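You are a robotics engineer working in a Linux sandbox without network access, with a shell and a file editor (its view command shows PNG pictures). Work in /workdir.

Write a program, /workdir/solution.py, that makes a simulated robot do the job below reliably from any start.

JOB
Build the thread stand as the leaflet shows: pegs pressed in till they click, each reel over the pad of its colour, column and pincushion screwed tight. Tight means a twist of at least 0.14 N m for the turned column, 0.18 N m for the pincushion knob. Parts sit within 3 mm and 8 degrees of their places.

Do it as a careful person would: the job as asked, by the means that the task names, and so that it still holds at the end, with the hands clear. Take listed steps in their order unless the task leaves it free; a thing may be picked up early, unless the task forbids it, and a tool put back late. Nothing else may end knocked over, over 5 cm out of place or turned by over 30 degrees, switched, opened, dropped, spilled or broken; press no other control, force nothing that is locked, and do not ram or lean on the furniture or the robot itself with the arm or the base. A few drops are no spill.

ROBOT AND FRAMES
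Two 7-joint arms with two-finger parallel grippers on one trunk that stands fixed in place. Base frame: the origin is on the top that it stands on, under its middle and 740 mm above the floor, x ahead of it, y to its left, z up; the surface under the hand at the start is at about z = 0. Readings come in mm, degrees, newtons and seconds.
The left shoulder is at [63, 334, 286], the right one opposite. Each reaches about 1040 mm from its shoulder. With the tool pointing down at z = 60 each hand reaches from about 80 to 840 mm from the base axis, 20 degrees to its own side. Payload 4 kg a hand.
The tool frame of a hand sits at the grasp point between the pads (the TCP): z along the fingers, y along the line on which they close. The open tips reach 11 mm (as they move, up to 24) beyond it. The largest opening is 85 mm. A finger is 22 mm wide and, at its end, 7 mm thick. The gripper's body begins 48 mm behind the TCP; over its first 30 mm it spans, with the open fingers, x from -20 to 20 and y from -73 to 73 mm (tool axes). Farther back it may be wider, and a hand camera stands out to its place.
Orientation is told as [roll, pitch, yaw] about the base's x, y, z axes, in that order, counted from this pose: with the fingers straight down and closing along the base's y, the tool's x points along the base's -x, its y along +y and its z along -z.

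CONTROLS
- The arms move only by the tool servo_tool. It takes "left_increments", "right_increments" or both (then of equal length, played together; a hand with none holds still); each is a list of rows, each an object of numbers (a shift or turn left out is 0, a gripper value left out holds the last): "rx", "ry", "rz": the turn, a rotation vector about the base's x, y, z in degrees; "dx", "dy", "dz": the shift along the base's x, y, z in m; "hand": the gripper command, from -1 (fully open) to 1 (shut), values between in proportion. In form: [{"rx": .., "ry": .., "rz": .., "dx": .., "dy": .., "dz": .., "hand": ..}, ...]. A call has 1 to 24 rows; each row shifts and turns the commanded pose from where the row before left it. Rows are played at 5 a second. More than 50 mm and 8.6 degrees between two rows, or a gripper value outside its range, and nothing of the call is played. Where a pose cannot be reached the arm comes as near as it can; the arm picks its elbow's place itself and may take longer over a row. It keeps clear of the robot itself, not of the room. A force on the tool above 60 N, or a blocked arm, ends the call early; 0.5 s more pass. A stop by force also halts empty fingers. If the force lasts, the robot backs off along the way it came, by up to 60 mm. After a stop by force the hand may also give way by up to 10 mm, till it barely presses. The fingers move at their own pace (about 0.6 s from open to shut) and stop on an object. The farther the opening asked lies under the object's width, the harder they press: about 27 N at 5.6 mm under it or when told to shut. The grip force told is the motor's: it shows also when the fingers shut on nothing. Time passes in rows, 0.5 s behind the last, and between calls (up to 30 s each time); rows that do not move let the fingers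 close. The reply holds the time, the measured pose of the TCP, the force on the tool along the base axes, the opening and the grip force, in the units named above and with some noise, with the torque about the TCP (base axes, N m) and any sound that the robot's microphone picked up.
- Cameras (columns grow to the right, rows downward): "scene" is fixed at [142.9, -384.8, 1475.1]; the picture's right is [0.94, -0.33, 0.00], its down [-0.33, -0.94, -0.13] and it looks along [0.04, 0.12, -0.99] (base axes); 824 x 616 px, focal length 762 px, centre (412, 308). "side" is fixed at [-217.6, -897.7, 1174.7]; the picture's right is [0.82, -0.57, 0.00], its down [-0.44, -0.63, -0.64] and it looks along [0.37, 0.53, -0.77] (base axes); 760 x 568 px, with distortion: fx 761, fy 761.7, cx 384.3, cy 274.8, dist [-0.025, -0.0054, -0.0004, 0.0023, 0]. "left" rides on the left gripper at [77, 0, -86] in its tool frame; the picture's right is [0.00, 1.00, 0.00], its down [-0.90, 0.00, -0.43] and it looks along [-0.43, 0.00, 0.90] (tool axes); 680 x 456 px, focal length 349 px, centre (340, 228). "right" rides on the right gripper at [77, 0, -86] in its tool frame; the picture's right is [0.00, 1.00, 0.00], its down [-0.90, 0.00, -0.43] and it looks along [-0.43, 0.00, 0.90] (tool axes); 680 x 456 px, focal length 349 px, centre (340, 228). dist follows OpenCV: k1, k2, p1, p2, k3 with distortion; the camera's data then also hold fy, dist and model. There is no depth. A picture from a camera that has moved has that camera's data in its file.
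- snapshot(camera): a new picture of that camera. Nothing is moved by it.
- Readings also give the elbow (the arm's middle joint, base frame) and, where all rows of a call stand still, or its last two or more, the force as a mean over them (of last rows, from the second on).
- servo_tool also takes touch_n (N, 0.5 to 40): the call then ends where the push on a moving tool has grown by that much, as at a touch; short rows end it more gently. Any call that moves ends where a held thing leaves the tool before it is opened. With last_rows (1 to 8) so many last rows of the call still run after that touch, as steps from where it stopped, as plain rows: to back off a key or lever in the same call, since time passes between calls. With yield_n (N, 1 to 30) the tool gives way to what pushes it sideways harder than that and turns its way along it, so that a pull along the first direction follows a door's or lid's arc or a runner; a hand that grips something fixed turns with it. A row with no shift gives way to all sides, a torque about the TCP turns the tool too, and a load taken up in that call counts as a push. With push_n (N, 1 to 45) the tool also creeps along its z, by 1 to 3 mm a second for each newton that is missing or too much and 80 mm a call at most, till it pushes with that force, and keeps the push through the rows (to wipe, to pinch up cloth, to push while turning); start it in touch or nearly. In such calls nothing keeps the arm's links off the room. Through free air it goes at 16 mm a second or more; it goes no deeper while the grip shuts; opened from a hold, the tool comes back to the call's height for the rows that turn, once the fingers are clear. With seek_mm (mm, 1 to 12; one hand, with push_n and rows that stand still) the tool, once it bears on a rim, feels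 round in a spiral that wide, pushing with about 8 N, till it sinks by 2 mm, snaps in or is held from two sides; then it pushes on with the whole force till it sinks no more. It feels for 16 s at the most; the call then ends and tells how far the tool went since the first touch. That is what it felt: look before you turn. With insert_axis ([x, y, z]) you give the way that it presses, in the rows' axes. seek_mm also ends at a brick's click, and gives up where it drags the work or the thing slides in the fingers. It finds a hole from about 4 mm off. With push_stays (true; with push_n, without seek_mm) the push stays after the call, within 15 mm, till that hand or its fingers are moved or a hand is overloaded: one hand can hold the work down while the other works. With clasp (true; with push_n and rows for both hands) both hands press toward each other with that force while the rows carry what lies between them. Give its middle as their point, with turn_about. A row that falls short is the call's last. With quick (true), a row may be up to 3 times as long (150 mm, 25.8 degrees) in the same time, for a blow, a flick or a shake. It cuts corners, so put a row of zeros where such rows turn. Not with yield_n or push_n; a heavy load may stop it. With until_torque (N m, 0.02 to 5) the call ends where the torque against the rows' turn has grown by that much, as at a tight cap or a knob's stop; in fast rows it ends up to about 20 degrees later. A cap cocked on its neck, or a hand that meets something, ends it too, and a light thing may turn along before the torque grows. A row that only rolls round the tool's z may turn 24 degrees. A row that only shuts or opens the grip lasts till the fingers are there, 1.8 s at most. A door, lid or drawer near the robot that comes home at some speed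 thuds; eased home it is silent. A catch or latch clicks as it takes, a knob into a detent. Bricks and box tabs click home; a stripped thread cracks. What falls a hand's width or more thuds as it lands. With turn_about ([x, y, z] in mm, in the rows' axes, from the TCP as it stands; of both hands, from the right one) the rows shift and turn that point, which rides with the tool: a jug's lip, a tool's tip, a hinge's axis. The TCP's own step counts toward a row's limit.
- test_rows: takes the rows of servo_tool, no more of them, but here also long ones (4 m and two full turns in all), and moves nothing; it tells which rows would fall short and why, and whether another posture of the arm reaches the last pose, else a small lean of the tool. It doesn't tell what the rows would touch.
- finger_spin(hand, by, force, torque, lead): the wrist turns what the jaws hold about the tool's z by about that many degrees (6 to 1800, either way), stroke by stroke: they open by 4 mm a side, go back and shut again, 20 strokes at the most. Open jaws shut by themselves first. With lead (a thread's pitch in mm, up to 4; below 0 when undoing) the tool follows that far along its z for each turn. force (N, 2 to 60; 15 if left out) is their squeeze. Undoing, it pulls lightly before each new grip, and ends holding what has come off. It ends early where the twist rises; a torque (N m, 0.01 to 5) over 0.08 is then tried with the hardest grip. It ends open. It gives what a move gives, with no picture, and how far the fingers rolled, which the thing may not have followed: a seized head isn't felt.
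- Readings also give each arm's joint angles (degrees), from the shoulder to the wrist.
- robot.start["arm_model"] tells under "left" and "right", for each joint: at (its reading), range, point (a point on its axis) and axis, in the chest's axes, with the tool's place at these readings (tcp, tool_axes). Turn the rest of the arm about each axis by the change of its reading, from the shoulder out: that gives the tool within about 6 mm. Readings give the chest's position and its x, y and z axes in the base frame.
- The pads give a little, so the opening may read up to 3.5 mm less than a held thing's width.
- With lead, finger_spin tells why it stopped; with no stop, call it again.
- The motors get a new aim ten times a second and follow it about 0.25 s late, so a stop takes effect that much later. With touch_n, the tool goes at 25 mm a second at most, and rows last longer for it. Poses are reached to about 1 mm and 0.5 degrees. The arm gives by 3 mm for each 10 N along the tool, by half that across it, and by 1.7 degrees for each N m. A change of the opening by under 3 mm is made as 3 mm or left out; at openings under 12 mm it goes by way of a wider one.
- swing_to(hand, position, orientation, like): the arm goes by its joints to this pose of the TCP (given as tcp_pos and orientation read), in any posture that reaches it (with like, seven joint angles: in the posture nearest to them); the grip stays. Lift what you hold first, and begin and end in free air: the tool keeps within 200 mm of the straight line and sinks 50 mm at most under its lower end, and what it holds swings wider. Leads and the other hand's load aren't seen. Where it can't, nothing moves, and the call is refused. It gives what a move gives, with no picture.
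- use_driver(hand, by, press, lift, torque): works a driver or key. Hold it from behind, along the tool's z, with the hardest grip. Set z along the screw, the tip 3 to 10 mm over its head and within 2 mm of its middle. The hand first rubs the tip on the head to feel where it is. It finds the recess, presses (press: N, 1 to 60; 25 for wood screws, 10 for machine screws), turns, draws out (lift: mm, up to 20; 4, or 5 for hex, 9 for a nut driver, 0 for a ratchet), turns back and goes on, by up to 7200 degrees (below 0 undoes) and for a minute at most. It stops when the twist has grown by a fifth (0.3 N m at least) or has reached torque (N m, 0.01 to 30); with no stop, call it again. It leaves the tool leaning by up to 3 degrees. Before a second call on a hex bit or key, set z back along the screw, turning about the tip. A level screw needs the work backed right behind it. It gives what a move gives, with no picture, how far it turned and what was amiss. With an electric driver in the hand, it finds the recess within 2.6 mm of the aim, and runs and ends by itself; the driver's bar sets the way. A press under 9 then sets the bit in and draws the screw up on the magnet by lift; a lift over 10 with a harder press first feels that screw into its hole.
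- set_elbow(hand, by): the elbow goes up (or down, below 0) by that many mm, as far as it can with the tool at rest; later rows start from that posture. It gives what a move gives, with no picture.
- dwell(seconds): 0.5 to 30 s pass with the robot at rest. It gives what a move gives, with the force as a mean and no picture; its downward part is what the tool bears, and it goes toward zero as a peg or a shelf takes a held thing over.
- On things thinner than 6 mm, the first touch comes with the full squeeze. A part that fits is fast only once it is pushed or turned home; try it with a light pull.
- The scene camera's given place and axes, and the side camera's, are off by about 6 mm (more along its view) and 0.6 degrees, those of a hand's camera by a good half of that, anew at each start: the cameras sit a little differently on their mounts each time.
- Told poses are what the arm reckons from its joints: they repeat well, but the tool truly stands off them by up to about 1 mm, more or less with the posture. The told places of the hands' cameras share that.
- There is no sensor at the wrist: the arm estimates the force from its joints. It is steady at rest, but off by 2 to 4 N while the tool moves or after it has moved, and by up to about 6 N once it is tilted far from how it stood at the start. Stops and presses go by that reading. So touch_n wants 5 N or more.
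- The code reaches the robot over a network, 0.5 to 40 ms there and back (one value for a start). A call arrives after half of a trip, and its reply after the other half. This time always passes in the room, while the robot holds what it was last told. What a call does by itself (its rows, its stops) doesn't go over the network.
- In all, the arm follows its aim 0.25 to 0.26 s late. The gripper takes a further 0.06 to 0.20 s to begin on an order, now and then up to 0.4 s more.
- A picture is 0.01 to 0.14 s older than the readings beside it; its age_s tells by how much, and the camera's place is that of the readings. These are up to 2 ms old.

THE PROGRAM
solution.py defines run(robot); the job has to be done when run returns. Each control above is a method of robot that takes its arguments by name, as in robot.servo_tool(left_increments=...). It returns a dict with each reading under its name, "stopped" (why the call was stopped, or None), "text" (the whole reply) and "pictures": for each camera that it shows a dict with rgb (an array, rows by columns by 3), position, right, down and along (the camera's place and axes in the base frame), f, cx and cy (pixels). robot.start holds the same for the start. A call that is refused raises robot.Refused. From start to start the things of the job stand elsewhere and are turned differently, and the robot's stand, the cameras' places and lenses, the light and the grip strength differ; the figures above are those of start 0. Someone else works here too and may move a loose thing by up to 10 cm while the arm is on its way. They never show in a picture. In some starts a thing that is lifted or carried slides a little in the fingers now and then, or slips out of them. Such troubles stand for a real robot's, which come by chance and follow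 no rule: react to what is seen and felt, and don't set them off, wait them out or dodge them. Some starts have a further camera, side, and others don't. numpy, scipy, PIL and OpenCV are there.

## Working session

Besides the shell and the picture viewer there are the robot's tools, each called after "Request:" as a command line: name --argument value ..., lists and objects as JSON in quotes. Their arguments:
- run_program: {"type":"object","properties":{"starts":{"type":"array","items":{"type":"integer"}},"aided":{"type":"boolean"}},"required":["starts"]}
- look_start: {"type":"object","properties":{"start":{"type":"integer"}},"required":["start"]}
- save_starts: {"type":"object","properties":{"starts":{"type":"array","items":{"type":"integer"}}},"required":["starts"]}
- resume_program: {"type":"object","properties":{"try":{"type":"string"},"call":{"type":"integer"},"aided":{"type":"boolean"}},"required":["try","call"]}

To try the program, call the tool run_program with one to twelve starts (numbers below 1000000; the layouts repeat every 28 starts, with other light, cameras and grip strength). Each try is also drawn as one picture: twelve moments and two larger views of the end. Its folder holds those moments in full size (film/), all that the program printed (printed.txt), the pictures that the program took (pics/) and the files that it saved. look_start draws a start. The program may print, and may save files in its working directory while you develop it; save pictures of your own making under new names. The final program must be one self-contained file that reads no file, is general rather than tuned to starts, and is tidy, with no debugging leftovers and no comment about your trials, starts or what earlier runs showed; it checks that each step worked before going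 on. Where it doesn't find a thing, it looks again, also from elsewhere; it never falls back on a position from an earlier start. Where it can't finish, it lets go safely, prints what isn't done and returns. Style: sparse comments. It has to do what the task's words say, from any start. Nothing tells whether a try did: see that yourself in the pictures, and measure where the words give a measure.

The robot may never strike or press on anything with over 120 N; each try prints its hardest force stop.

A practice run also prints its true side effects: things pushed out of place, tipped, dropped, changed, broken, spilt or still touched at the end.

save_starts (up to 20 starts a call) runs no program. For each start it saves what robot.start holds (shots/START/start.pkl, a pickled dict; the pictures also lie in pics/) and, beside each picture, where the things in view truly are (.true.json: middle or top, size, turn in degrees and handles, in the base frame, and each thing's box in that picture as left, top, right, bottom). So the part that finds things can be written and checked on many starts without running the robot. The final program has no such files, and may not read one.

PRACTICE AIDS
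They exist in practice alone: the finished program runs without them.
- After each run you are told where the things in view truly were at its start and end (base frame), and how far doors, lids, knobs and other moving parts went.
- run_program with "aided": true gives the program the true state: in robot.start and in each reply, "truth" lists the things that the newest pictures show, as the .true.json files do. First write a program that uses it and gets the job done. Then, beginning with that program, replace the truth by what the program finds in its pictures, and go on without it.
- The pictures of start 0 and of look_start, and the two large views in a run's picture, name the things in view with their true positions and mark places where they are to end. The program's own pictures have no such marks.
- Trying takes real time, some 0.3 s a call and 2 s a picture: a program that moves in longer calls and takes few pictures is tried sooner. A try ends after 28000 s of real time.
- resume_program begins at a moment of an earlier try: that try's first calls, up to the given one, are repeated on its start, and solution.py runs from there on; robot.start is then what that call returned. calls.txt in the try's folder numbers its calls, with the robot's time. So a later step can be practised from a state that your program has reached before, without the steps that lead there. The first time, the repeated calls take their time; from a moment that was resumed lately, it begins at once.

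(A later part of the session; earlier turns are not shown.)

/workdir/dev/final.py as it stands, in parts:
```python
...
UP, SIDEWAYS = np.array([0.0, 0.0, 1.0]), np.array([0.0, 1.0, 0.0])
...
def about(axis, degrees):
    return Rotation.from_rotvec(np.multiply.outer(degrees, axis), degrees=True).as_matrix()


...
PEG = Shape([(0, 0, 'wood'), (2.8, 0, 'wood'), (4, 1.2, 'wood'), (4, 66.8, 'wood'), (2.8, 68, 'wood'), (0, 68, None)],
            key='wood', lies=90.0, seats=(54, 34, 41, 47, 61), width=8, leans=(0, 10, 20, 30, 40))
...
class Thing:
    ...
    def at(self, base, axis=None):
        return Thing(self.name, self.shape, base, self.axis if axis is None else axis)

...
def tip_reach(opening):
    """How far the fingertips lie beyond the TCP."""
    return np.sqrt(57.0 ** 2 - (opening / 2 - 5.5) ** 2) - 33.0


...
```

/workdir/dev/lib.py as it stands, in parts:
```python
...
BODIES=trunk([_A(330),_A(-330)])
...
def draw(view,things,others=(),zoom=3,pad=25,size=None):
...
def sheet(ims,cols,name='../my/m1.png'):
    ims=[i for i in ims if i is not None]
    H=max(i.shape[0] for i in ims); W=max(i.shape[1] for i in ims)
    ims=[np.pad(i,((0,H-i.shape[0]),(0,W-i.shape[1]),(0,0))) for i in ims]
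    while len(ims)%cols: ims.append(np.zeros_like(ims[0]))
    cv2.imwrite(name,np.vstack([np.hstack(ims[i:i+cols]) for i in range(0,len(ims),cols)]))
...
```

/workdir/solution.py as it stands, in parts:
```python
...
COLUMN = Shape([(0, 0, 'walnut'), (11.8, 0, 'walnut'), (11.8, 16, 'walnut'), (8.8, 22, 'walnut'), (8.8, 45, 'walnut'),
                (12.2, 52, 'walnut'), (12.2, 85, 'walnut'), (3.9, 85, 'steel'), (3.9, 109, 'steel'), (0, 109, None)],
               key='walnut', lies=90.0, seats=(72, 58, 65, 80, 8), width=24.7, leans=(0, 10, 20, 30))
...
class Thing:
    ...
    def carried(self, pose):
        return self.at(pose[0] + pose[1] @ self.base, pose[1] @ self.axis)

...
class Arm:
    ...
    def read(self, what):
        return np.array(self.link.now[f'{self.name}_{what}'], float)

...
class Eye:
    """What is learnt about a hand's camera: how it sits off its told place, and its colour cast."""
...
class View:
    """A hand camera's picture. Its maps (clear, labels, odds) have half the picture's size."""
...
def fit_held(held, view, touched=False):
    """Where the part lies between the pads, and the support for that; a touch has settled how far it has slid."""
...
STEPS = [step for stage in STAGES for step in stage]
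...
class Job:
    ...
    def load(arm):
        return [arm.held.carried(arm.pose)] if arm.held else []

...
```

```bash
cd /workdir; cp keep/solution_043.py solution.py; grep -h "ASIDE" runs/050*/log.txt | cut -c1-70 | awk 'NR%4==1'; grep -h "ASIDE.*None" runs/050*/log.txt | wc -l; cd dev; cat > t59.py <<'E'
exec(open('lib.py').read())
SH={s.name:s.shape for s in STEPS}
def mk(r):
    e=Eye(); e.trim,e.tints,e.level=r['trim'],r['tints'],r['level']
    return View(r['picture'],e,r['pose'],r['opening'],BODIES)
def records():
    for f in sorted(glob.glob('../runs/05*/aside.pkl')):
        for r in pickle.load(open(f,'rb')):
            if len(r['views'])==2: yield f.split('start')[1][:3],Thing(r['name'],SH[r['name']],r['base'],r['axis']),[mk(v) for v in r['views']],r['views']
def true_mid(rec,thing):
    c=[t for t in rec['truth'] if thing.name in t['name']]
    t=min(c,key=lambda t:np.linalg.norm(np.array(t['centre'])-thing.middle)) if c else None
    return (np.array(t['centre']),t['tilt']) if t and np.linalg.norm(np.array(t['centre'])-thing.middle)<30 else (np.full(3,np.nan),-1)
if __name__=='__main__':
    ims=[]
    for s,held,V,R in records():
        line=f'{s} {held.name:6}'
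        for v,r in zip(V,R):
            h,S=fit_held(held,v); w=h.carried(v.pose); m,tt=true_mid(r,w)
            line+=' | S%.2f d%s ez%+.1f t%.0f/%d'%(S,np.round(h.base-held.base,1)[[0,2]].tolist(),(w.middle-m)[2],w.tilt,tt)
            if held.shape is COLUMN: ims.append(draw(v,[w],size=330,pad=40))
        print(line)
    sheet(ims[:12],12)
E
python t59.py
```

```text
[136] ASIDE peg [-45.5 -77.3  59.6] 4.8 s
[312] ASIDE peg [-77.7  44.4  60.9] 4.9 s
[156] ASIDE peg [-89.8  -0.2  60.3] 4.8 s
[623] ASIDE column [-89.3   0.2  60.8] 4.8 s
[213] ASIDE peg [-45.4  78.   60. ] 6.9 s
[761] ASIDE knob [-44.6  78.1  59.9] 5.4 s
[234] ASIDE peg [-89.5  -0.3  60.4] 4.7 s
[132] ASIDE peg [89.3  0.1 59.3] 4.9 s
[282] ASIDE peg [-44.5  77.4  60.4] 4.9 s
[170] ASIDE peg [89.9 -0.4 59.9] 4.9 s
[549] ASIDE column [-78.   45.   60.1] 4.9 s
0
402 peg    | S1.00 d[0.5, 0.4] ez-0.2 t0/1 | S0.94 d[0.3, 0.7] ez-0.9 t0/1
402 peg    | S0.98 d[0.9, 0.7] ez-1.0 t1/1 | S0.98 d[0.8, 1.0] ez-0.9 t1/1
402 peg    | S1.00 d[0.9, 1.3] ez-1.4 t0/0 | S0.93 d[0.2, 2.6] ez-2.7 t1/0
402 peg    | S0.99 d[0.4, 0.0] ez-0.5 t1/1 | S0.97 d[0.2, 0.4] ez-1.2 t1/1
402 peg    | S1.00 d[-0.9, -0.7] ez+0.0 t0/0 | S1.00 d[-1.0, -0.2] ez+0.5 t0/0
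402 column | S0.62 d[-22.6, -4.1] ez+0.7 t19/1 | S0.75 d[0.3, 0.5] ez-0.4 t1/1
402 knob   | S0.76 d[0.5, -0.4] ez+0.2 t0/0 | S0.69 d[0.1, -0.1] ez-0.3 t1/0
403 peg    | S0.98 d[-0.2, 0.1] ez-1.3 t0/1 | S0.98 d[-0.8, 0.4] ez-0.7 t1/1
403 peg    | S1.00 d[-0.8, -0.1] ez-0.9 t1/1 | S1.00 d[-1.0, 0.2] ez-0.8 t1/1
403 peg    | S0.92 d[-1.1, 1.0] ez-1.2 t1/178 | S0.87 d[-0.7, 0.5] ez-0.8 t1/178
403 peg    | S0.99 d[0.4, 0.4] ez-0.4 t0/0 | S0.86 d[-1.3, 2.6] ez-3.6 t1/0
403 peg    | S0.91 d[0.1, -0.1] ez-0.0 t0/0 | S0.98 d[0.1, 0.1] ez-0.3 t0/0
403 column | S0.69 d[0.0, 1.0] ez-2.0 t0/1 | S0.66 d[0.1, 0.2] ez-1.4 t0/1
403 knob   | S0.77 d[-0.2, 0.0] ez+0.2 t0/0 | S0.76 d[0.6, -0.5] ez+0.3 t0/0
404 peg    | S0.67 d[3.0, -3.9] ez+3.2 t4/1 | S0.97 d[0.3, 0.4] ez-0.7 t0/1
404 peg    | S0.79 d[0.1, 0.2] ez-0.6 t0/0 | S0.80 d[0.1, 0.2] ez-0.5 t0/0
404 peg    | S0.99 d[-0.1, -0.6] ez+0.1 t0/0 | S0.98 d[-0.2, 0.1] ez-0.5 t0/1
404 peg    | S1.00 d[-0.7, -0.1] ez+0.2 t0/1 | S0.98 d[-0.7, 0.2] ez+0.2 t0/1
404 peg    | S0.98 d[-0.9, 0.1] ez-0.1 t1/1 | S1.00 d[-0.9, -0.1] ez-0.6 t0/1
404 column | S0.74 d[-0.6, 0.6] ez-0.9 t0/1 | S0.73 d[-0.5, 0.1] ez-0.6 t1/1
404 knob   | S0.71 d[1.2, -0.2] ez+0.2 t1/0 | S0.68 d[0.9, 0.0] ez-0.1 t1/0
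408 peg    | S0.98 d[-0.3, 0.4] ez-0.9 t1/0 | S0.85 d[-2.4, 3.5] ez-3.5 t2/0
408 peg    | S0.99 d[-1.0, 0.3] ez-1.3 t1/1 | S0.93 d[-1.2, 0.4] ez-0.4 t1/1
408 peg    | S0.91 d[-0.5, -0.3] ez+0.2 t1/0 | S0.96 d[-1.0, 0.5] ez-0.8 t1/0
408 peg    | S0.98 d[-0.1, -0.1] ez-0.2 t1/0 | S0.97 d[-0.2, 0.5] ez-0.4 t0/0
408 peg    | S0.91 d[0.1, 0.2] ez-0.3 t0/0 | S0.98 d[-0.6, 0.8] ez-0.6 t1/0
408 column | S0.63 d[-2.6, 7.5] ez-7.4 t2/1 | S0.74 d[-0.2, 0.2] ez-1.0 t0/1
408 knob   | S0.69 d[-0.2, 0.4] ez-0.3 t0/0 | S0.53 d[-1.9, 0.0] ez-1.1 t3/3
409 peg    | S0.94 d[-0.1, -0.3] ez-0.4 t0/0 | S1.00 d[-0.0, 0.1] ez-0.6 t0/0
409 peg    | S0.90 d[1.0, -3.6] ez+2.5 t1/1 | S0.98 d[-0.7, 0.2] ez-1.1 t1/1
409 peg    | S0.93 d[0.3, 0.5] ez-1.0 t0/1 | S0.96 d[-0.0, 0.5] ez-0.2 t0/1
409 peg    | S0.86 d[-3.6, 7.6] ez-8.5 t2/0 | S0.86 d[-0.9, 2.6] ez-3.1 t1/0
409 peg    | S0.98 d[-0.5, 0.1] ez-0.2 t0/0 | S1.00 d[-0.7, -0.2] ez-0.5 t0/0
409 column | S0.73 d[-0.4, 1.3] ez-2.1 t1/1 | S0.72 d[-0.5, 0.4] ez-0.7 t0/1
409 knob   | S0.73 d[0.0, -0.6] ez-0.5 t1/1 | S0.72 d[-0.2, -0.3] ez-0.8 t1/1
423 peg    | S0.94 d[1.2, -0.1] ez-0.5 t2/1 | S1.00 d[1.0, 0.3] ez-1.5 t1/1
423 peg    | S1.00 d[1.7, 0.1] ez-1.1 t2/2 | S0.98 d[1.8, 0.4] ez-1.5 t2/2
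423 peg    | S0.98 d[1.6, -0.1] ez-0.7 t1/1 | S0.95 d[0.8, 0.5] ez-0.5 t1/1
423 peg    | S0.93 d[-0.1, 0.6] ez-1.2 t1/1 | S0.93 d[-0.6, 1.3] ez-1.6 t1/1
423 peg    | S0.97 d[-0.9, 0.7] ez-1.3 t1/1 | S0.98 d[-1.0, 0.6] ez-1.3 t0/1
423 column | S0.61 d[-23.5, -3.9] ez+0.8 t19/1 | S0.61 d[-0.2, 0.0] ez-1.0 t0/1
423 knob   | S0.70 d[0.7, -0.1] ez-0.2 t0/0 | S0.67 d[0.5, -0.4] ez+0.1 t0/0
```

View /workdir/my/m1.png

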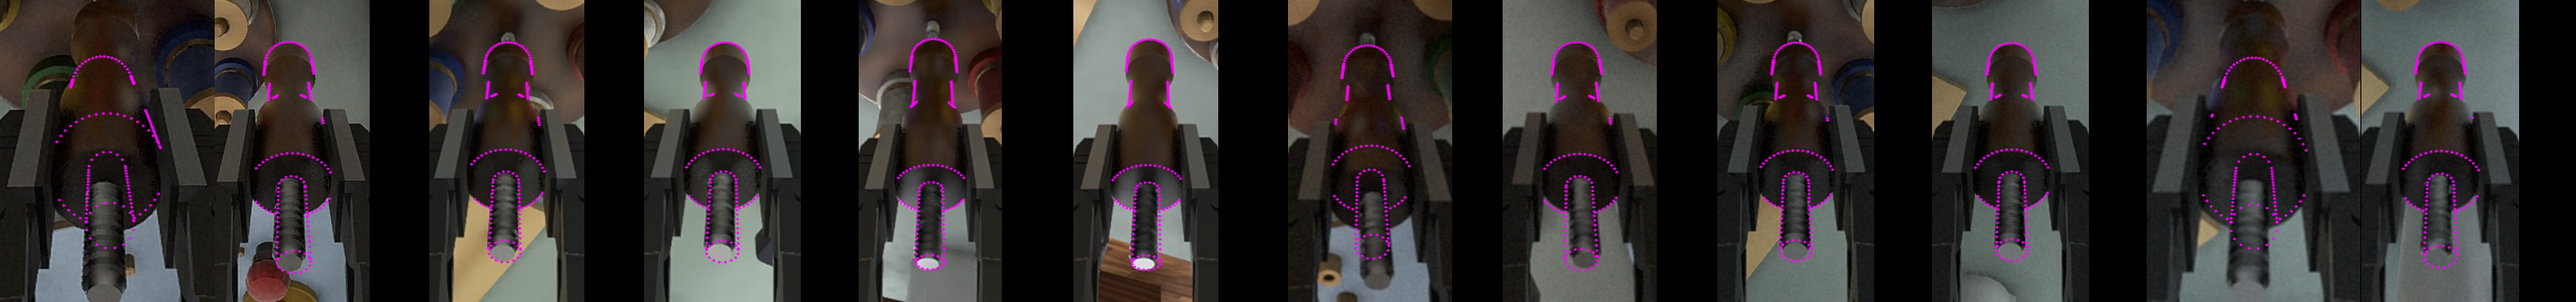

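```bash
cd /workdir/dev; cat > t60.py <<'E'
exec(open('t59.py').read().split("if __name__")[0])
from multiprocessing import Pool
REC=list(records())
def job(i):
    s,held,V,R=REC[i]; rng=np.random.default_rng(i); out=[]
    true=fit_held(held,V[1],True)[0]; pads=UP*(tip_reach(held.shape.width)-10)
    for n in range(10 if held.shape is not PEG else 3):
        sl,ti=rng.uniform(0,14)*(n%3!=1),rng.uniform(-16,16)*(n%3!=0)
        T=about(SIDEWAYS,-ti); prior=true.at(pads+T@(true.base-UP*sl-pads),T@true.axis)
        row=[]
        for v in V:
            h,S=fit_held(prior,v); seen=np.linalg.norm(h.base-prior.base)>2.5
            if seen: h,S=fit_held(prior.at(prior.base+UP*(true.base[2]-prior.base[2])),v,True)
            row+=[abs(h.base[0]-true.base[0]),abs(h.base[2]-true.base[2]),S,seen]
        out.append((held.name,sl,ti,*row))
    return out
if __name__=='__main__':
    res=sum(Pool(8).map(job,range(len(REC))),[])
    for name in('peg','column','knob'):
        a=np.array([r[1:] for r in res if r[0]==name],float)
        for k,w in((2,'stand'),(6,'aside')):
            bad=(a[:,k]>2)|(a[:,k+1]>3.5); print(name,w,len(a),'bad',bad.sum(),'of these trusted',(bad&(a[:,k+2]>.5)).sum(),'gross',(a[:,k]>8).sum(),'unnoticed',(bad&(a[:,k+3]==0)).sum(), 'unnoticed&S>.65',(bad&(a[:,k+3]==0)&(a[:,k+2]>.65)).sum())
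        print(a[(a[:,6]>2)|(a[:,7]>3.5)][:,[0,1,6,7,8,9]])
E
time python t60.py
```

```text
peg stand 90 bad 23 of these trusted 23 gross 7 unnoticed 4 unnoticed&S>.65 4
peg aside 90 bad 21 of these trusted 21 gross 5 unnoticed 0 unnoticed&S>.65 0
[[ 11.39  13.21   6.13   0.33   0.81   1.  ]
 [  0.    14.36   7.72   0.62   0.83   1.  ]
 [  8.4    7.31   4.69   0.16   0.79   1.  ]
 [  0.     8.88   2.67  10.21   0.66   1.  ]
 [ 10.03  13.29   4.12   2.97   0.69   1.  ]
 [  0.   -15.08   2.16   6.09   0.87   1.  ]
 [  2.07  13.7    8.04   0.94   0.77   1.  ]
 [  0.    11.52   9.75   0.11   0.72   1.  ]
 [  8.7  -15.31   1.39   4.73   0.83   1.  ]
 [  8.83  15.39   9.06   0.37   0.77   1.  ]
 [  0.     4.9    4.31   0.06   0.83   1.  ]
 [  6.43  15.61   8.64   0.53   0.79   1.  ]
 [  9.15  11.31   6.11   0.24   0.81   1.  ]
 [  0.7   -5.46   3.88   0.33   0.76   1.  ]
 [ 10.96  11.76   5.05   0.22   0.8    1.  ]
 [  9.61  15.11   7.87   0.98   0.8    1.  ]
 [  0.    14.3    8.66   0.45   0.73   1.  ]
 [  0.     6.49   4.4    0.04   0.83   1.  ]
 [  0.     4.31   3.35   0.02   0.83   1.  ]
 [  0.    -6.2    3.08   0.48   0.71   1.  ]
 [  8.11   9.32   5.81   0.11   0.75   1.  ]]
column stand 60 bad 30 of these trusted 29 gross 21 unnoticed 0 unnoticed&S>.65 0
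column aside 60 bad 3 of these trusted 3 gross 0 unnoticed 0 unnoticed&S>.65 0
[[  0.   -14.08   1.69   4.52   0.54   1.  ]
 [  0.   -14.09   7.36   1.13   0.62   1.  ]
 [  1.57 -12.52   7.27   0.67   0.6    1.  ]]
knob stand 60 bad 10 of these trusted 10 gross 0 unnoticed 2 unnoticed&S>.65 2
knob aside 60 bad 9 of these trusted 9 gross 0 unnoticed 1 unnoticed&S>.65 0
[[  9.77  -0.     3.56   0.22   0.55   1.  ]
 [  0.    -5.65   3.35   0.89   0.59   0.  ]
 [ 13.04   9.27   5.53   1.05   0.53   1.  ]
 [  0.14  -0.     3.56   0.22   0.55   1.  ]
 [  5.65 -10.18   3.22   0.17   0.62   1.  ]
 [ 12.05   0.     3.56   0.22   0.55   1.  ]
 [  0.    -4.63   2.81   0.64   0.56   1.  ]
 [ 10.55  -7.41   2.71   0.23   0.62   1.  ]
 [ 11.05  -0.     3.56   0.22   0.55   1.  ]]
real	2m50.606s
user	4m35.946s
sys	0m3.493s
```

```bash
cd /workdir; ls; ls dev | head -100; ls keep; wc -l solution.py dev/p*.py; cat dev/mk.sh
```

```text
__pycache__
dev
dev_bak1
dev_bak2
dev_bak3
dev_bak4
dev_bak5
dev_bak6
keep
my
pics
runs
shots
solution.py
start0
base0.py
collect.py
colours.pkl
data.py
dbg.py
dropped.pkl
drops.py
e1.py
e2.py
e3.py
e4.py
e5.py
e6.py
ed.py
ends.py
f1.out
f2.out
f3.out
f4.out
fake.py
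final.py
force.py
g1.py
g2.py
g3.py
held.py
inject.py
lib.py
meas.py
mk.sh
mkres.sh
mont.py
o1
o2
ortho.py
p1_geom.py
p2a_view.py
p2b_find.py
p2c_scene.py
p3_arm.py
p4_plan.py
p5_job.py
pr.sh
probe1.py
probe2.py
probe3.py
res.py
s1.py
shapefit.py
show.sh
stage.py
stage2.py
t0.py
t1.py
t10.py
t11.py
t12.py
t13.py
t14.py
t15.py
t16.py
t17.py
t18.py
t19.py
t2.py
t20.py
t21.py
t22.py
t23.py
t24.py
t25.py
t26.py
t27.py
t28.py
t29.py
t3.py
t30.py
t31.py
t32.py
t33.py
t34.py
t35.py
t36.py
t37.py
t38.py
t39.py
t4.py
t40.py
t41.py
t42.py
t43.py
t44.py
t45.py
t46.py
t47.py
t48.py
t49.py
t5.py
t50.py
t51.py
solution_019.py
solution_026.py
solution_043.py
  2050 solution.py
   276 dev/p1_geom.py
   135 dev/p2a_view.py
   391 dev/p2b_find.py
   140 dev/p2c_scene.py
   261 dev/p3_arm.py
   250 dev/p4_plan.py
   621 dev/p5_job.py
    33 dev/probe1.py
    34 dev/probe2.py
    19 dev/probe3.py
  4210 total
#!/bin/bash
cd /workdir/dev; cat p1_geom.py p3_arm.py p2a_view.py p2b_find.py p2c_scene.py p4_plan.py p5_job.py > final.py
if [ "$1" = final ]; then cp final.py ../solution.py; else cat final.py dbg.py > ../solution.py; fi
python -m pyflakes ../solution.py 2>/dev/null || python -c "compile(open('../solution.py').read(),'s','exec')"; wc -l ../solution.py
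```

```bash
cd /workdir; cat dev/p5_job.py
```

```text
# ---------------------------------------------------------------- the job

INNER_STATIONS = ((360, 280, 0), (305, 280, 0), (360, 90, -15), (230, 90, -15))
OUTER_STATIONS = ((340, 500, 15), (200, 560, 10))
SURVEY_CHANGES = ((0, 0, 310, 0), (-25, -45, 265, 25), (-10, -20, 270, -25))
TIGHT_LEANS, SKEWS = (30, 37, 41, 45, 60, 75, 90, 120), (0, -18, 18, -34, 34)
SLENDER = PEG, COLUMN, KNOB
TOUCH = 7.0
SETBACKS = 10


class Job:
    def __init__(self, robot):
        self.link, self.scene = Link(robot), Scene()
        self.arms = [Arm(self.link, name) for name in ('left', 'right')]
        self.eyes = {arm: Eye() for arm in self.arms}
        self.done, self.failed_grasps = [], set()
        self.surveys, self.setbacks, self.lost, self.last_seen = 0, 0, True, []

    # ------------------------------------------------------------ moving and looking

    def other(self, arm):
        return self.arms[arm is self.arms[0]]

    def parking(self, arm):
        wall = self.scene.ground.left if arm.side > 0 else -self.scene.ground.right
        turn = arm.side * np.degrees(np.arcsin(np.clip((wall - abs(arm.shoulder[1]) - 110) / 385, -0.15, 0.8)))
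        return upright(arm.shoulder * [1, 1, 0] + 280 * flat(turn) + UP * 270, turn)

    def room(self, arm, without=None, snug=False):
        other, things = self.other(arm), self.scene.things() + [Thing('plinth', PLINTH, post) for post in arm.posts if snug]
        return Room(arm, self.scene.ground, trunk(self.arms, snug) + other.body(self.parking(other)), things, without)

    def park(self, arm):
        if not arm.parked:
            opening = None if arm.held else 14.0
            arm.travel(self.route(arm, self.parking(arm), opening) or arm.arc(arm.aim, self.parking(arm)), opening)
            arm.straighten()
            arm.parked = True

    def route(self, arm, pose, opening=None):
        width = arm.held.shape.width if arm.held else max(arm.opening, opening or 0)
        return self.room(arm).route(arm.aim, pose, width, arm.held)

    def go(self, arm, pose, opening=None, onward=()):
        """Travels to the pose, if there is a free way there and the arm can follow it and the onward poses."""
        self.park(self.other(arm))
        arm.straighten()
        poses = self.route(arm, pose, opening)
        if poses is None or not arm.can_follow(poses + list(onward)):
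            return False
        arm.travel(poses, opening)
        return True

    def look(self, arm):
        picture = self.link.call('snapshot', camera=arm.name)['pictures'][arm.name]
        bodies = trunk(self.arms) + self.other(arm).body() + [thing.cloud() for thing in self.load(arm)]
        return View(picture, self.eyes[arm], arm.pose, float(arm.read('width')), bodies)

    @staticmethod
    def load(arm):
        return [arm.held.carried(arm.pose)] if arm.held else []

    def unfold(self):
        """Brings both hands before their shoulders, the outer one first."""
        for arm in sorted(self.arms, key=lambda arm: -arm.side * arm.pose[0][1]):
            rest = upright([360, 280 * arm.side, 310], 0)
            p, R = arm.aim
            arm.follow(arm.line(arm.aim, (np.array([min(p[0], 370), p[1], 310]), R)))
            turn = heading(rest[0] - arm.shoulder) - heading(arm.aim[0] - arm.shoulder)
            arm.follow(arm.arc(arm.aim, (rest[0], about(UP, turn) @ R)))
            arm.swing(rest)

    def sweep(self, arm, stations, pitch=0.0):
        dx, dy, height, roll = SURVEY_CHANGES[self.surveys % len(SURVEY_CHANGES)]
        views = []
        for x, y, turn in stations:
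            p, R = upright([x + dx, arm.side * (y + dy), height], arm.side * turn + roll)
            pose = p, about(SIDEWAYS, -pitch) @ R
            if np.isfinite(arm.strain(*pose)):
                arm.straighten()
                if self.scene.foot and arm.aim[0][2] < 250:
                    arm.travel(self.route(arm, pose) or arm.arc(arm.aim, pose))
                arm.travel(arm.arc(arm.aim, pose), None if arm.held else JAW_SPAN)
                views.append(self.look(arm))
                note_tints(views[-1])
        return views

    def look_round(self, arm, point):
        """Close views of a place, with the hand turned three ways."""
        views, outward = [], heading(point - arm.shoulder)
        for roll, height in ((0, 230), (-75, 170), (75, 155)):
            for out, lift in itertools.product((10, 45, 80, -50), (0, 70)):
                pose = upright(point * [1, 1, 0] + out * flat(outward) + UP * (height + lift), outward + roll)
                if np.isfinite(arm.strain(*pose)) and self.go(arm, pose, None if arm.held else JAW_SPAN):
                    views.append(self.look(arm))
                    break
        return views

    def survey(self):
        """Looks over the whole table and finds the foot and every part that is still loose."""
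        scene, views = self.scene, []
        for arm in sorted(self.arms, key=lambda arm: (arm.parked, arm.side * arm.pose[0][1])):
            views += self.sweep(arm, INNER_STATIONS[::-1])
        scene.ground = Ground(views, scene.ground)
        for arm, wall in zip(self.arms, (scene.ground.left, -scene.ground.right)):
            try:
                if self.surveys:
                    views += self.sweep(arm, [(scene.ground.far, y, 0) for y in (170, np.clip(wall - 170, 280, 560))], pitch=25.0)
                views += self.sweep(arm, [(x, min(y, wall - 140), turn) for x, y, turn in OUTER_STATIONS if wall > 560])
            except Stopped:
                scene.ground.felt[arm.side > 0] = arm.pose[0][1] + 60 * arm.side
                raise
        scene.ground = Ground(views, scene.ground)
        self.surveys += 1
        if not scene.find_foot(views):
            raise Trouble('the foot is not to be seen')
        for arm in self.arms:
            if not self.eyes[arm].trim.any():
                self.calibrate(arm)
        scene.ground.fit_boards(views)
        self.find_parts(views)
        self.lost = False

    def find_parts(self, views):
        """Finds the loose parts, and looks closer where those needed next are doubtful or may be hidden."""
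        scene, visited = self.scene, []
        wanted = [step.name for step in STEPS if step not in scene.mounted]
        for arm in self.arms:
            if arm.held:
                wanted.remove(arm.held.name)
        needed = [name for name in wanted if name in [step.name for step in scene.open_steps()]]
        for _ in range(3):
            found = [sighting for sighting in scene.find_parts(views, wanted) if sighting.part.name in needed]
            places = [sighting.part.middle for sighting in found if not sighting.clear and sighting.support < 0.78]
            if len(found) < len(needed):
                places += [scene.foot.base, *self.last_seen]
            count = len(views)
            for place in places:
                if all(gap(place, earlier) > 70 for earlier in visited):
                    visited.append(place)
                    arms = sorted(self.arms, key=lambda arm: abs(gap(place, arm.shoulder) - 430))
                    views += self.look_round(arms[0], place) or self.look_round(arms[1], place)
            if len(views) == count:
                break
        scene.adopt()

    def calibrate(self, arm):
        """Learns how the hand's camera sits, from close views of the foot."""
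        views, eye = self.look_round(arm, self.scene.foot.base), self.eyes[arm]
        for slack in (7.0, 2.0):
            foot, support, trim = self.scene.fitted_foot(self.scene.foot, views, slack=slack, trimmed=True)
            if len(views) < 2 or support < 0.5:
                eye.trim = np.zeros(6)
                raise Trouble(f'the {arm.name} camera could not be checked on the foot')
            self.scene.foot, eye.trim = foot, eye.trim + trim

    # ------------------------------------------------------------ picking up

    def free_spots(self, thing, most=10):
        """Free places on the table, spread out, the nearest to the thing first."""
        spots = self.scene.ground.spots()
        for other in self.scene.things(thing):
            spots = spots[gap(spots, other.middle) > other.shape.radius + 70]
        chosen = []
        for spot in spots[np.argsort(gap(spots, thing.middle))]:
            if all(gap(spot, other) > 70 for other in chosen) and min(gap(spot, arm.shoulder) for arm in self.arms) > 280:
                chosen.append(spot)
        return chosen[:most]

    def resting_places(self, thing, spots, drop=3.0):
        """The thing upright on each spot, and lying just over it in each direction."""
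        stood = [thing.at(spot, UP) for spot in spots if thing.shape is not PEG]
        laid = [lying(thing.name, thing.shape, turn) for turn in np.arange(0, 360, 45.0) if thing.shape.lies]
        return stood, [part.at(part.base + spot + UP * drop) for spot in spots for part in laid]

    def plans(self, step, thing):
        """Grasps with their targets: None for the stand, else a place from which the part can be taken better."""
        rooms = [self.room(arm, thing) for arm in self.arms]
        shape = thing.shape

        def leans(thing):
            return (30, 45, 60) if thing.tilt > 50 and shape.lies else shape.leans

        def grasps(thing):
            return [room.side_grasps(thing, leans(thing), shape.seats[:1]) for room in rooms]

        def transfers(grasps, thing, targets):
            found = [(cost + 0.5 * grasp.arm.parked, grasp, target)
                     for room, free in zip(rooms, grasps) for cost, grasp, target in room.transfers(free, thing, targets)]
            return [entry[1:] for entry in sorted(found, key=lambda entry: entry[0])]

        def direct(grasps, thing):
            found = [] if step.twist and thing.tilt > 50 else transfers(grasps, thing, [step.on(self.scene.foot, step.rest)])
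            return [(grasp, None) for grasp, _ in found]

        usual = grasps(thing)
        yield from direct(usual, thing)
        stood, laid = self.resting_places(thing, self.free_spots(thing))
        stood = [place for place in stood if direct(grasps(place), place)]
        yield from transfers(usual, thing, stood)
        snug = [self.room(arm, thing, snug=True) for arm in self.arms]
        if thing.tilt > 50:
            tight = [room.side_grasps(thing, TIGHT_LEANS, shape.seats, SKEWS) + room.end_grasps(thing) for room in snug]
        else:
            tight = [room.side_grasps(thing, shape.leans, shape.seats, (0, 7.5)) for room in snug]
        yield from transfers(tight, thing, stood) + direct(tight, thing)
        for place in laid if any(tight) else []:
            then = grasps(place)
            if direct(then, place) or transfers(then, place, stood):
                yield from transfers(tight, thing, [place])

    def clearings(self, thing, stuck):
        """Grasps with targets that take a standing part away from one that cannot be reached."""
        stood, _ = self.resting_places(thing, [spot for spot in self.free_spots(thing, 16) if gap(spot, stuck.middle) > 170])
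        for room in (self.room(arm, thing) for arm in self.arms):
            grasps = room.side_grasps(thing, thing.shape.leans, thing.shape.seats[:1])
            yield from (entry[1:] for entry in room.transfers(grasps, thing, stood))

    def options(self, step):
        """Parts with grasps and targets: the step's own, then those that stand in their way."""
        scene = self.scene
        parts = [part for part in scene.loose if part[0].name == step.name]
        for part in sorted(parts, key=lambda part: (not scene.on_foot(part[0]), part[0].tilt > 50, gap(part[0].base, scene.foot.base))):
            yield from ((part, *plan) for plan in self.plans(step, part[0]))
        for stuck, *_ in parts:
            for part in sorted(scene.loose, key=lambda part: gap(part[0].middle, stuck.middle)):
                if part not in parts and part[0].tilt < 20 and gap(part[0].middle, stuck.middle) < 130:
                    yield from ((part, *plan) for plan in self.clearings(part[0], stuck))
        self.lost = True
        raise Trouble(f'the {step.name} is ' + ('out of reach' if parts else 'not to be seen'))

    def fetch(self, step):
        """Picks up the step's part in a way that lets it be fitted."""
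        for _ in range(6):
            arm, target = self.pick_up(step)
            if target is None:
                return arm
            if not self.put_down(arm, target):
                self.put_aside(arm)
        raise Trouble(f'the {step.name} does not come to lie so that it can be fitted')

    def pick_up(self, step):
        for part, grasp, target in self.options(step):
            key = step, grasp.arm.name, grasp.flip, grasp.seat, grasp.spin, grasp.lean, grasp.skew, tuple(part[0].middle // 30)
            if key in self.failed_grasps:
                continue
            arm, pose = grasp.arm, grasp.pose(part[0], self.scene.ground)
            if arm.by_post(pose[0]) and abs(arm.opening - grasp.gape) > 3:
                # The arm judges its room beside the robot by the present opening.
                arm.jaws(grasp.gape)
            if self.go(arm, (pose[0] + arm.way(pose) * rise(part[0]), pose[1]), grasp.gape, [pose]):
                self.last_seen = [part[0].middle]
                self.close_in(grasp, part)
                self.failed_grasps.add(key)
                self.take(grasp, part)
                self.failed_grasps.remove(key)
                return arm, target

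    def close_in(self, grasp, part):
        """Looks at the part from just above its grasp, until the hand stands right."""
        arm, scene = grasp.arm, self.scene
        for _ in range(3):
            view, near = self.look(arm), [thing for thing in scene.near(part[0]) if thing not in part and thing.shape is not SOCKET]
            things, support = best_refit(part, view, near)
            if support < (0.6 if part[0].shape is PEG else 0.5) or likeness(things[:1], [view], scene.ground, near + things[1:])[0] < 0:
                self.lost = True
                raise Trouble(f'the {part[0].name} is not where it was')
            part[:] = [scene.ground.bearing(things[0])] + things[1:]
            pose = grasp.pose(part[0], scene.ground)
            hover = pose[0] + arm.way(pose) * rise(part[0]), pose[1]
            near_enough = np.linalg.norm(hover[0] - arm.aim[0]) < 4 and np.linalg.norm(rotvec(hover[1] @ arm.aim[1].T)) < 3
            arm.travel(arm.line(arm.aim, hover))
            if near_enough:
                return

    def take(self, grasp, part):
        arm, thing, scene = grasp.arm, part[0], self.scene
        pose, hover = grasp.pose(thing, scene.ground), arm.aim
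        self.lost = True
        if arm.follow(arm.line(arm.aim, pose), touch_n=TOUCH) and np.linalg.norm(arm.pose[0] - pose[0]) > 3:
            raise Trouble(f'the fingers met something on the way to the {thing.name}')
        arm.settle(pose, np.zeros(3), 0.5)
        if grasp.shape is PEG and thing.tilt > 50 and arm.follow(arm.line(arm.aim, arm.shifted(-UP * 3), step=0.5), touch_n=5.0):
< truncated lines 287-308 >
...        self.check_hold(arm)
                return spin
        return None

    def let_go(self, arm):
        shape, arm.held = arm.held.shape, None
        arm.jaws(Grasp.opening(shape))
        arm.aim = arm.pose

    def withdraw(self, arm, height=70.0):
        arm.travel(arm.line(arm.aim, arm.shifted(arm.way(arm.aim) * height), step=25.0))

    def put_down(self, arm, target):
        """Sets the held part on a free place of the table, if there is a way there."""
        spin = self.carry(arm, target, 45.0)
        if spin is None:
            return False
        if arm.held.shape is arm.held.shape.plain:
            held, support = fit_held(arm.held, self.look(arm))
            arm.held = held if support > 0.5 else arm.held
        pose = set_down(arm.held, target, spin)
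        arm.travel(arm.line(arm.aim, (pose[0] + UP * 15, pose[1])))
        arm.follow(arm.line(arm.aim, (pose[0] - UP * 18, pose[1]), step=3.0), touch_n=5.0)
        self.check_hold(arm)
        self.let_go(arm)
        self.scene.loose.append([target.at(target.base - UP * target.cloud()[:, 2].min())])
        self.withdraw(arm)
        return True

    def put_aside(self, arm):
        """Gets rid of the held part: on a free place if there is a way to one, else on what lies below it."""
        thing = self.load(arm)[0]
        thing.shape = thing.shape.plain
        for drop in (3.0, 9.0, 18.0):
            if any(self.put_down(arm, place) for place in sum(self.resting_places(thing, self.free_spots(thing), drop), [])):
                return
        arm.follow(arm.line(arm.aim, arm.shifted(-UP * thing.cloud()[:, 2].min()), step=5.0), touch_n=5.0)
        self.let_go(arm)
        self.lost = True
        self.withdraw(arm)

    # ------------------------------------------------------------ fitting

    def look_aside(self, arm, view):
        """Shows the held part against plain ground and comes back; None if there is no way there."""
        start, ground, eye = arm.aim, self.scene.ground, view.camera()[0] + UP * 60
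        rays = self.load(arm)[0].cloud() - view.camera()[0]
        behind = eye - rays * eye[2] / rays[:, 2:]

        def clutter(shift):
            points = behind + shift
            covered = [thing.hides(points, eye + shift) for thing in self.scene.things()]
            return np.any([*covered, ground.on_board('wood', points, 10), ~ground.holds(points, 30)], 0).mean() + gap(shift, 0) / 1000

        for shift in sorted((flat(turn) * reach for turn in SPINS[::2] for reach in (90, 150, 210)), key=clutter)[:8]:
            if self.go(arm, (start[0] + shift + UP * 60, start[1])):
                view = self.look(arm)
                if not self.go(arm, start):
                    raise Trouble('there is no way back to the stand')
                self.check_hold(arm)
                return view
        return None

    def aim_at(self, arm, step, touched):
        """Finds the foot and the held part in one picture; if that leaves doubt about the part, it looks again."""
        view = self.look(arm)
        held, support = fit_held(arm.held, view, touched)
        if step.shape in SLENDER and (support < 0.7 or np.linalg.norm(held.base - arm.held.base) > 2.5):
            held, support = fit_held(arm.held, self.look_aside(arm, view) or view, touched)
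        arm.held = held
        if support < 0.5:
            self.put_aside(arm)
            raise Trouble(f'the {step.name} lay askew in the fingers')
        if not self.scene.fit_foot(view, self.load(arm)):
            self.lost = True
            raise Trouble('the foot is not where it was')

    def mount(self, arm, step):
        """Lowers the held part into its place."""
        scene = self.scene
        spin = self.carry(arm, step.on(scene.foot, step.rest), step.entry - step.rest + 25)
        if spin is None:
            self.put_aside(arm)
            raise Trouble(f'there is no way to bring the {step.name} to the stand')

        def pose_at(height):
            return set_down(arm.held, step.on(scene.foot, height), spin)

        def height(held=None):
            return (held or arm.held).carried(arm.pose).base[2] - scene.foot.base[2]

        def lower(to, touch):
            return arm.follow(arm.line(arm.aim, arm.shifted(UP * (to - height())), step=4.0), touch_n=touch)

        def felt(held):
            """The hold, slid so that the part's end lies at the height of the entry."""
            return held.at(held.base + arm.pose[1].T @ UP * (step.entry - 0.7 - height(held)))

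        expected, entered = arm.held, max(step.entry - 6, step.rest + 2.5)
        self.aim_at(arm, step, False)
        if step.shape in SLENDER and np.linalg.norm(arm.held.base - expected.base) > 2.5:
            # One picture cannot tell a slide from a tilt, so the part feels for its height beside the hole.
            p, R = pose_at(step.entry + 20)
            arm.travel(arm.line(arm.aim, (p + 9 * R[:, 1], R)))
            arm.held = felt(expected) if lower(step.entry - 22, TOUCH) else expected
            arm.travel(arm.line(arm.aim, pose_at(step.entry + 25)))
            self.check_hold(arm)
            self.aim_at(arm, step, True)
        for attempt in range(4):
            arm.travel(arm.line(arm.aim, pose_at(step.entry + 20)))
            if not lower(step.entry + 3.5, TOUCH):
                arm.settle(pose_at(step.entry + 3.5), arm.held.base)
                lower(step.rest - 3, TOUCH)
            self.check_hold(arm)
            if height() > entered and attempt >= 2 and step.shape is not KNOB:
                arm.follow([arm.aim] * 4, push_n=10.0, seek_mm=5.0, insert_axis=[0, 0, -1])
            for _ in range(2):
                if step.rest + 1.5 < height() < max(step.entry - 2.5, entered):
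                    lower(step.rest - 3, 2 * TOUCH)
            if height() < entered:
                scene.mounted[step] = step.rest
                return
            arm.held = felt(arm.held)
            arm.travel(arm.line(arm.aim, arm.shifted(UP * 25)))
            self.aim_at(arm, step, True)
        self.put_aside(arm)
        raise Trouble(f'the {step} does not go in')

    def press(self, arm, step, force):
        """Presses the part down with the shut fingers."""
        thing = step.on(self.scene.foot, self.scene.mounted[step])
        aside, outward = 0.0 if step.shape is PEG else 12.0, heading(thing.base - arm.shoulder)
        for turn in sorted(SPINS, key=lambda turn: abs(wrap(turn - outward))):
            pose = upright(thing.top + UP * (tip_reach(0.0) + 3) + aside * flat(turn), turn)
            if self.go(arm, (pose[0] + UP * 25, pose[1]), 0.0, [pose]):
                arm.travel(arm.line(arm.aim, pose))
                arm.settle(pose, np.zeros(3), 0.5)
                arm.follow(arm.line(arm.aim, arm.shifted(-UP * 14), step=2.0), touch_n=TOUCH)
                # Under load the hand creeps away from its shoulder, which would jam a peg.
                arm.follow(arm.line(arm.aim, arm.shifted(-flat(outward) * force / 6), step=force / 72), push_n=force)
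                arm.follow([arm.shifted(UP * 25)] * 2)
                arm.aim = arm.pose
                arm.travel(arm.line(arm.aim, (pose[0] + UP * 35, pose[1])), Grasp.opening(step.shape))
                return True
        return False

    def click(self, arm, step):
        """Pushes the peg home, first as it is held, then from above."""
        if arm.held:
            if not self.link.clicked:
                arm.follow(arm.line(arm.aim, arm.shifted(-UP * 8), step=2.0))
            self.let_go(arm)
            self.withdraw(arm)
        for force in (30.0, 44.0, 44.0):
            if not self.link.clicked:
                self.check_seat(arm, step)
                arm = next((arm for arm in (arm, self.other(arm)) if self.press(arm, step, force)), arm)
        if not self.link.clicked:
            del self.scene.mounted[step]
            self.lost = True
            raise Trouble(f'the {step} has not clicked')

    def regrip(self, arm, step):
        """Puts open fingers round the part, on its axis; returns the arm that could."""
        for arm in (arm, self.other(arm)):
            thing = step.on(self.scene.foot, self.scene.mounted[step])
            for turn in heading(thing.base - arm.shoulder) + np.array([0, 36, -36]):
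                seat = UP * (step.shape.seats[0] + tip_reach(step.shape.width) - 12)
                pose = upright(thing.base + seat, turn)
                if self.go(arm, (pose[0] + UP * 70, pose[1]), step.shape.width + 14, [pose]):
                    self.check_seat(arm, step)
                    pose = upright(step.on(self.scene.foot, self.scene.mounted[step]).base + seat, turn)
                    arm.travel(arm.line(arm.aim, (pose[0] + UP * 60, pose[1])))
                    if arm.follow(arm.line(arm.aim, pose), touch_n=TOUCH):
                        raise Trouble(f'the fingers met something on the way to the {step}')
                    arm.settle(pose, np.zeros(3))
                    return arm
        raise Trouble(f'the {step} cannot be reached from above')

    def screw(self, arm, step):
        """Turns the part until its twist is reached and it is seen to be down."""
        held = arm.held
        if held and (angle(held.axis, -UP) > 2 or abs(held.base[0]) > 1.2):
            self.let_go(arm)
            self.withdraw(arm)
        if not arm.held:
            arm = self.regrip(arm, step)
        arm.held, tight = None, False
        for _ in range(5):
            reply = arm.spin(by=720, lead=PITCH, torque=step.twist)
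            tight = 'torque asked for' in reply['text']
            if tight or arm.opening < 5:
                break
        self.withdraw(arm)
        arm.unwind()
        self.scene.mounted[step] = step.home
        self.check_seat(arm, step)
        if not tight or self.scene.mounted[step] != step.home:
            raise Trouble(f'the {step} is not screwed tight')

    def check_seat(self, arm, step):
        """Sees that the part sits in its place, and how high."""
        scene, view = self.scene, self.look(arm)
        if not scene.fit_foot(view, [step.on(scene.foot, scene.mounted[step])], without=step):
            self.lost = True
            raise Trouble('the foot is not where it was')
        thing, support = fit_height(step.on(scene.foot, step.home), view, scene.stand(without=step), step.entry - step.home)
        if support < 0.45:
            del scene.mounted[step]
            self.lost = True
            raise Trouble(f'the {step} is not in its place')
        height = thing.base[2] - scene.foot.base[2]
        scene.mounted[step] = step.home if height < step.home + 2.8 else height

    def install(self, step):
        scene = self.scene
        for arm in self.arms:
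            if arm.held and (arm.held.name != step.name or self.setbacks > 1):
                self.put_aside(arm)
        arm = next((arm for arm in self.arms if arm.held), None)
        if step not in scene.mounted:
            arm = arm or self.fetch(step)
            self.link.clicked = False
            self.mount(arm, step)
        elif arm is None:
            arm = self.view_stand(step)
        if step.shape is PEG:
            self.click(arm, step)
        elif step.twist:
            self.screw(arm, step)
        else:
            if arm.held:
                self.let_go(arm)
                self.withdraw(arm)
            self.check_seat(arm, step)
            if scene.mounted[step] != step.home:
                self.press(arm, step, 12.0)
                raise Trouble(f'the {step} is not down')

    def view_stand(self, step):
        """Brings a hand over the step's place."""
        top = step.on(self.scene.foot, step.home).top
        for arm in sorted(self.arms, key=lambda arm: arm.parked):
            if self.go(arm, upright(top + UP * 80, heading(top - arm.shoulder)), Grasp.opening(step.shape)):
                return arm
        raise Trouble('the stand cannot be reached')

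    # ------------------------------------------------------------ the whole

    def recover(self):
        """Brings the hands up into free air, as far as they reach."""
        for arm in self.arms:
            arm.aim = arm.pose
            if arm.held and not arm.grips(arm.held.shape, arm.read('width')):
                arm.held, self.lost = None, True
                self.last_seen.append(arm.aim[0])
            if arm.aim[0][2] < 220:
                if not arm.held and arm.read('grasp_force') > 5:
                    arm.jaws(min(float(arm.read('width')) + 12, JAW_SPAN))
                lifts = [arm.shifted(arm.way(arm.aim) * s) for s in np.linspace(0, min(220 - arm.aim[0][2], 110), 12)]
                top = next((pose for pose in lifts[::-1] if np.isfinite(arm.strain(*pose))), lifts[5])
                arm.follow(arm.line(arm.aim, top, step=25.0) + [top])
                arm.aim = arm.pose
            arm.unwind()

    def next_step(self, queue):
        """A step that is under way, else one whose part has come to lie on the foot, else the first."""
        held = [arm.held.name for arm in self.arms if arm.held]
        in_the_way = [part[0].name for part in self.scene.loose if self.scene.on_foot(part[0])]
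        return max(queue, key=lambda step: (step in self.scene.mounted, step.name in held, step.name in in_the_way))

    def build(self):
        self.unfold()
        for stage in STAGES:
            queue = list(stage)
            while queue:
                step = queue[0]
                try:
                    if self.lost:
                        self.survey()
                    step = self.next_step(queue)
                    self.install(step)
                    self.done.append(step)
                    self.surveys = self.setbacks = 0
                    queue.remove(step)
                except (Trouble, self.link.robot.Refused) as trouble:
                    print(f'Setback: {trouble}.')
                    self.recover()
                    self.setbacks += 1
                    if self.setbacks > SETBACKS:
                        raise GiveUp(f'the {step} could not be fitted')
                    queue.append(queue.pop(queue.index(step)))

    def finish(self):
        """Puts down what is still held and takes the hands away."""
        for arm in self.arms:
            try:
                if arm.held:
                    self.put_aside(arm)
                if self.scene.foot:
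                    self.park(arm)
            except (Trouble, GiveUp, self.link.robot.Refused) as trouble:
                print(f'While clearing the hands: {trouble}.')


def run(robot):
    job = Job(robot)
    try:
        job.build()
    except GiveUp as reason:
        print(f'Giving up: {reason}.')
    job.finish()
    left = [str(step) for step in STEPS if step not in job.done]
    print('Not done: ' + ', '.join(left) + '.' if left else 'The thread stand is built.')
```

```bash
cd /workdir; sed -n 284,312p dev/p5_job.py; grep -n "def fit_held" -A48 dev/p2b_find.py
```

```text
            raise Trouble(f'the fingers met something on the way to the {thing.name}')
        arm.settle(pose, np.zeros(3), 0.5)
        if grasp.shape is PEG and thing.tilt > 50 and arm.follow(arm.line(arm.aim, arm.shifted(-UP * 3), step=0.5), touch_n=5.0):
            arm.follow([arm.shifted(UP * 0.8)])
        if not arm.grips(grasp.shape, arm.jaws(0.0)):
            raise Trouble(f'the fingers did not get hold of the {thing.name}')
        arm.held = grasp.hold(thing, arm.pose)
        scene.loose.remove(part)
        scene.sockets += part[1:]
        arm.travel(arm.line(arm.aim, arm.shifted(hover[0] - pose[0]), step=25.0))
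        self.lost = False
        self.check_hold(arm)

    def check_hold(self, arm):
        if not arm.grips(arm.held.shape, arm.read('width')):
            name, arm.held, self.lost = arm.held.name, None, True
            raise Trouble(f'the {name} slipped out of the fingers')

    # ------------------------------------------------------------ putting down

    def carry(self, arm, target, clearance):
        """Brings the held part over the target; returns the hand's spin about it."""
        for _, spin, pose in self.room(arm).placings(arm.held, target):
            if self.go(arm, (pose[0] + UP * clearance, pose[1]), onward=[pose]):
                self.check_hold(arm)
                return spin
        return None

    def let_go(self, arm):
305:def fit_held(held, view, touched=False):
306-    """Where the part lies between the pads, and the support for that; a touch has settled how far it has slid."""
307-    down, pads = -unit(view.pose[1][2] * [1, 0, 1]), UP * (tip_reach(held.shape.width) - 10)
308-
309-    def fitted(slide, tilt):
310-        def build(x):
311-            turn = about(SIDEWAYS, tilt + x[3])
312-            shift = np.cross(down, SIDEWAYS) * x[0] + SIDEWAYS * x[1] + down * (slide + x[2])
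313-            return [held.at(pads + turn @ (held.base - pads) + shift, turn @ held.axis).carried(view.pose)]
314-
315-        x, support = fit(build, [2.0 if touched else 1.0, 0.4, 0.6 if touched else 1.5, 2.0], [view])
316-        return build(x)[0].relative(view.pose), support - 0.04 * sum([slide != 0, slide < -4, tilt != 0])
317-
318-    fits = []
319-    for tilt in (0, 6, -6, 12, -12, 20, -20):
320-        if all(support < 0.7 for _, support in fits):
321-            fits += [fitted(slide, tilt) for slide in ((0,) if touched else (0, 4, 8, 12, 17, -4, -8, -12))]
322-    return max(fits, key=lambda entry: entry[1])
323-
324-
325-def fit_height(thing, view, others, span):
326-    """How high a part sits on its upright axis, and the support for that."""
327-    fits = []
328-    for lift in np.arange(0, span + 1, 4.0):
329-        x, support = fit(lambda x: [thing.at(thing.base + UP * lift + x)], [0.4, 0.4, 2.0], [view], others, 2.0)
330-        fits.append((thing.at(thing.base + UP * lift + x), support))
331-    return max(fits, key=lambda entry: entry[1] + 0.04 * (entry is fits[0]))
332-
333-
334-class Sighting:
335-    """A part (with its socket, if it has one) fitted to some views, and how well they bear it out."""
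336-
337-    def __init__(self, things, views, ground, near, seated=False):
338-        self.views, self.near = views, near
339-        self.things, _ = refine(things, views, near)
340-        part, beside = self.things[0], near + self.things[1:]
341-        part = part.flipped() if part.shape.reversible and part.tilt > 90 else part
342-        plain = levelled(part, ground)
343-        self.things[:1], self.support = refine([plain or part], views, beside, 1.5, 1.0, 2.0)
344-        self.like, self.area = likeness(self.things[:1], views, ground, beside)
345-        self.part = self.things[0] = ground.bearing(self.things[0])
346-        printed = not ground.holds(part.middle, 15) and (not plain or (part.shape is PEG and part.tilt < 50))
347-        self.likely = self.support > (0.6 if part.shape is PEG else 0.5) and self.like > 0 and not printed
348-        self.clear = bool(plain or seated or things[1:]) and self.support > 0.68 and self.like > 0.3
349-        self.clear |= bool(seated or things[1:]) and self.support > 0.5 and self.like > 1.3
350-        self.prior = 1.1 if plain or things[1:] else 0.55 if part.shape is DISH and part.tilt > 90 else 1.0
351-
352-    def worth(self, like=None):
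353-        like = min(self.like if like is None else like, 2)
```

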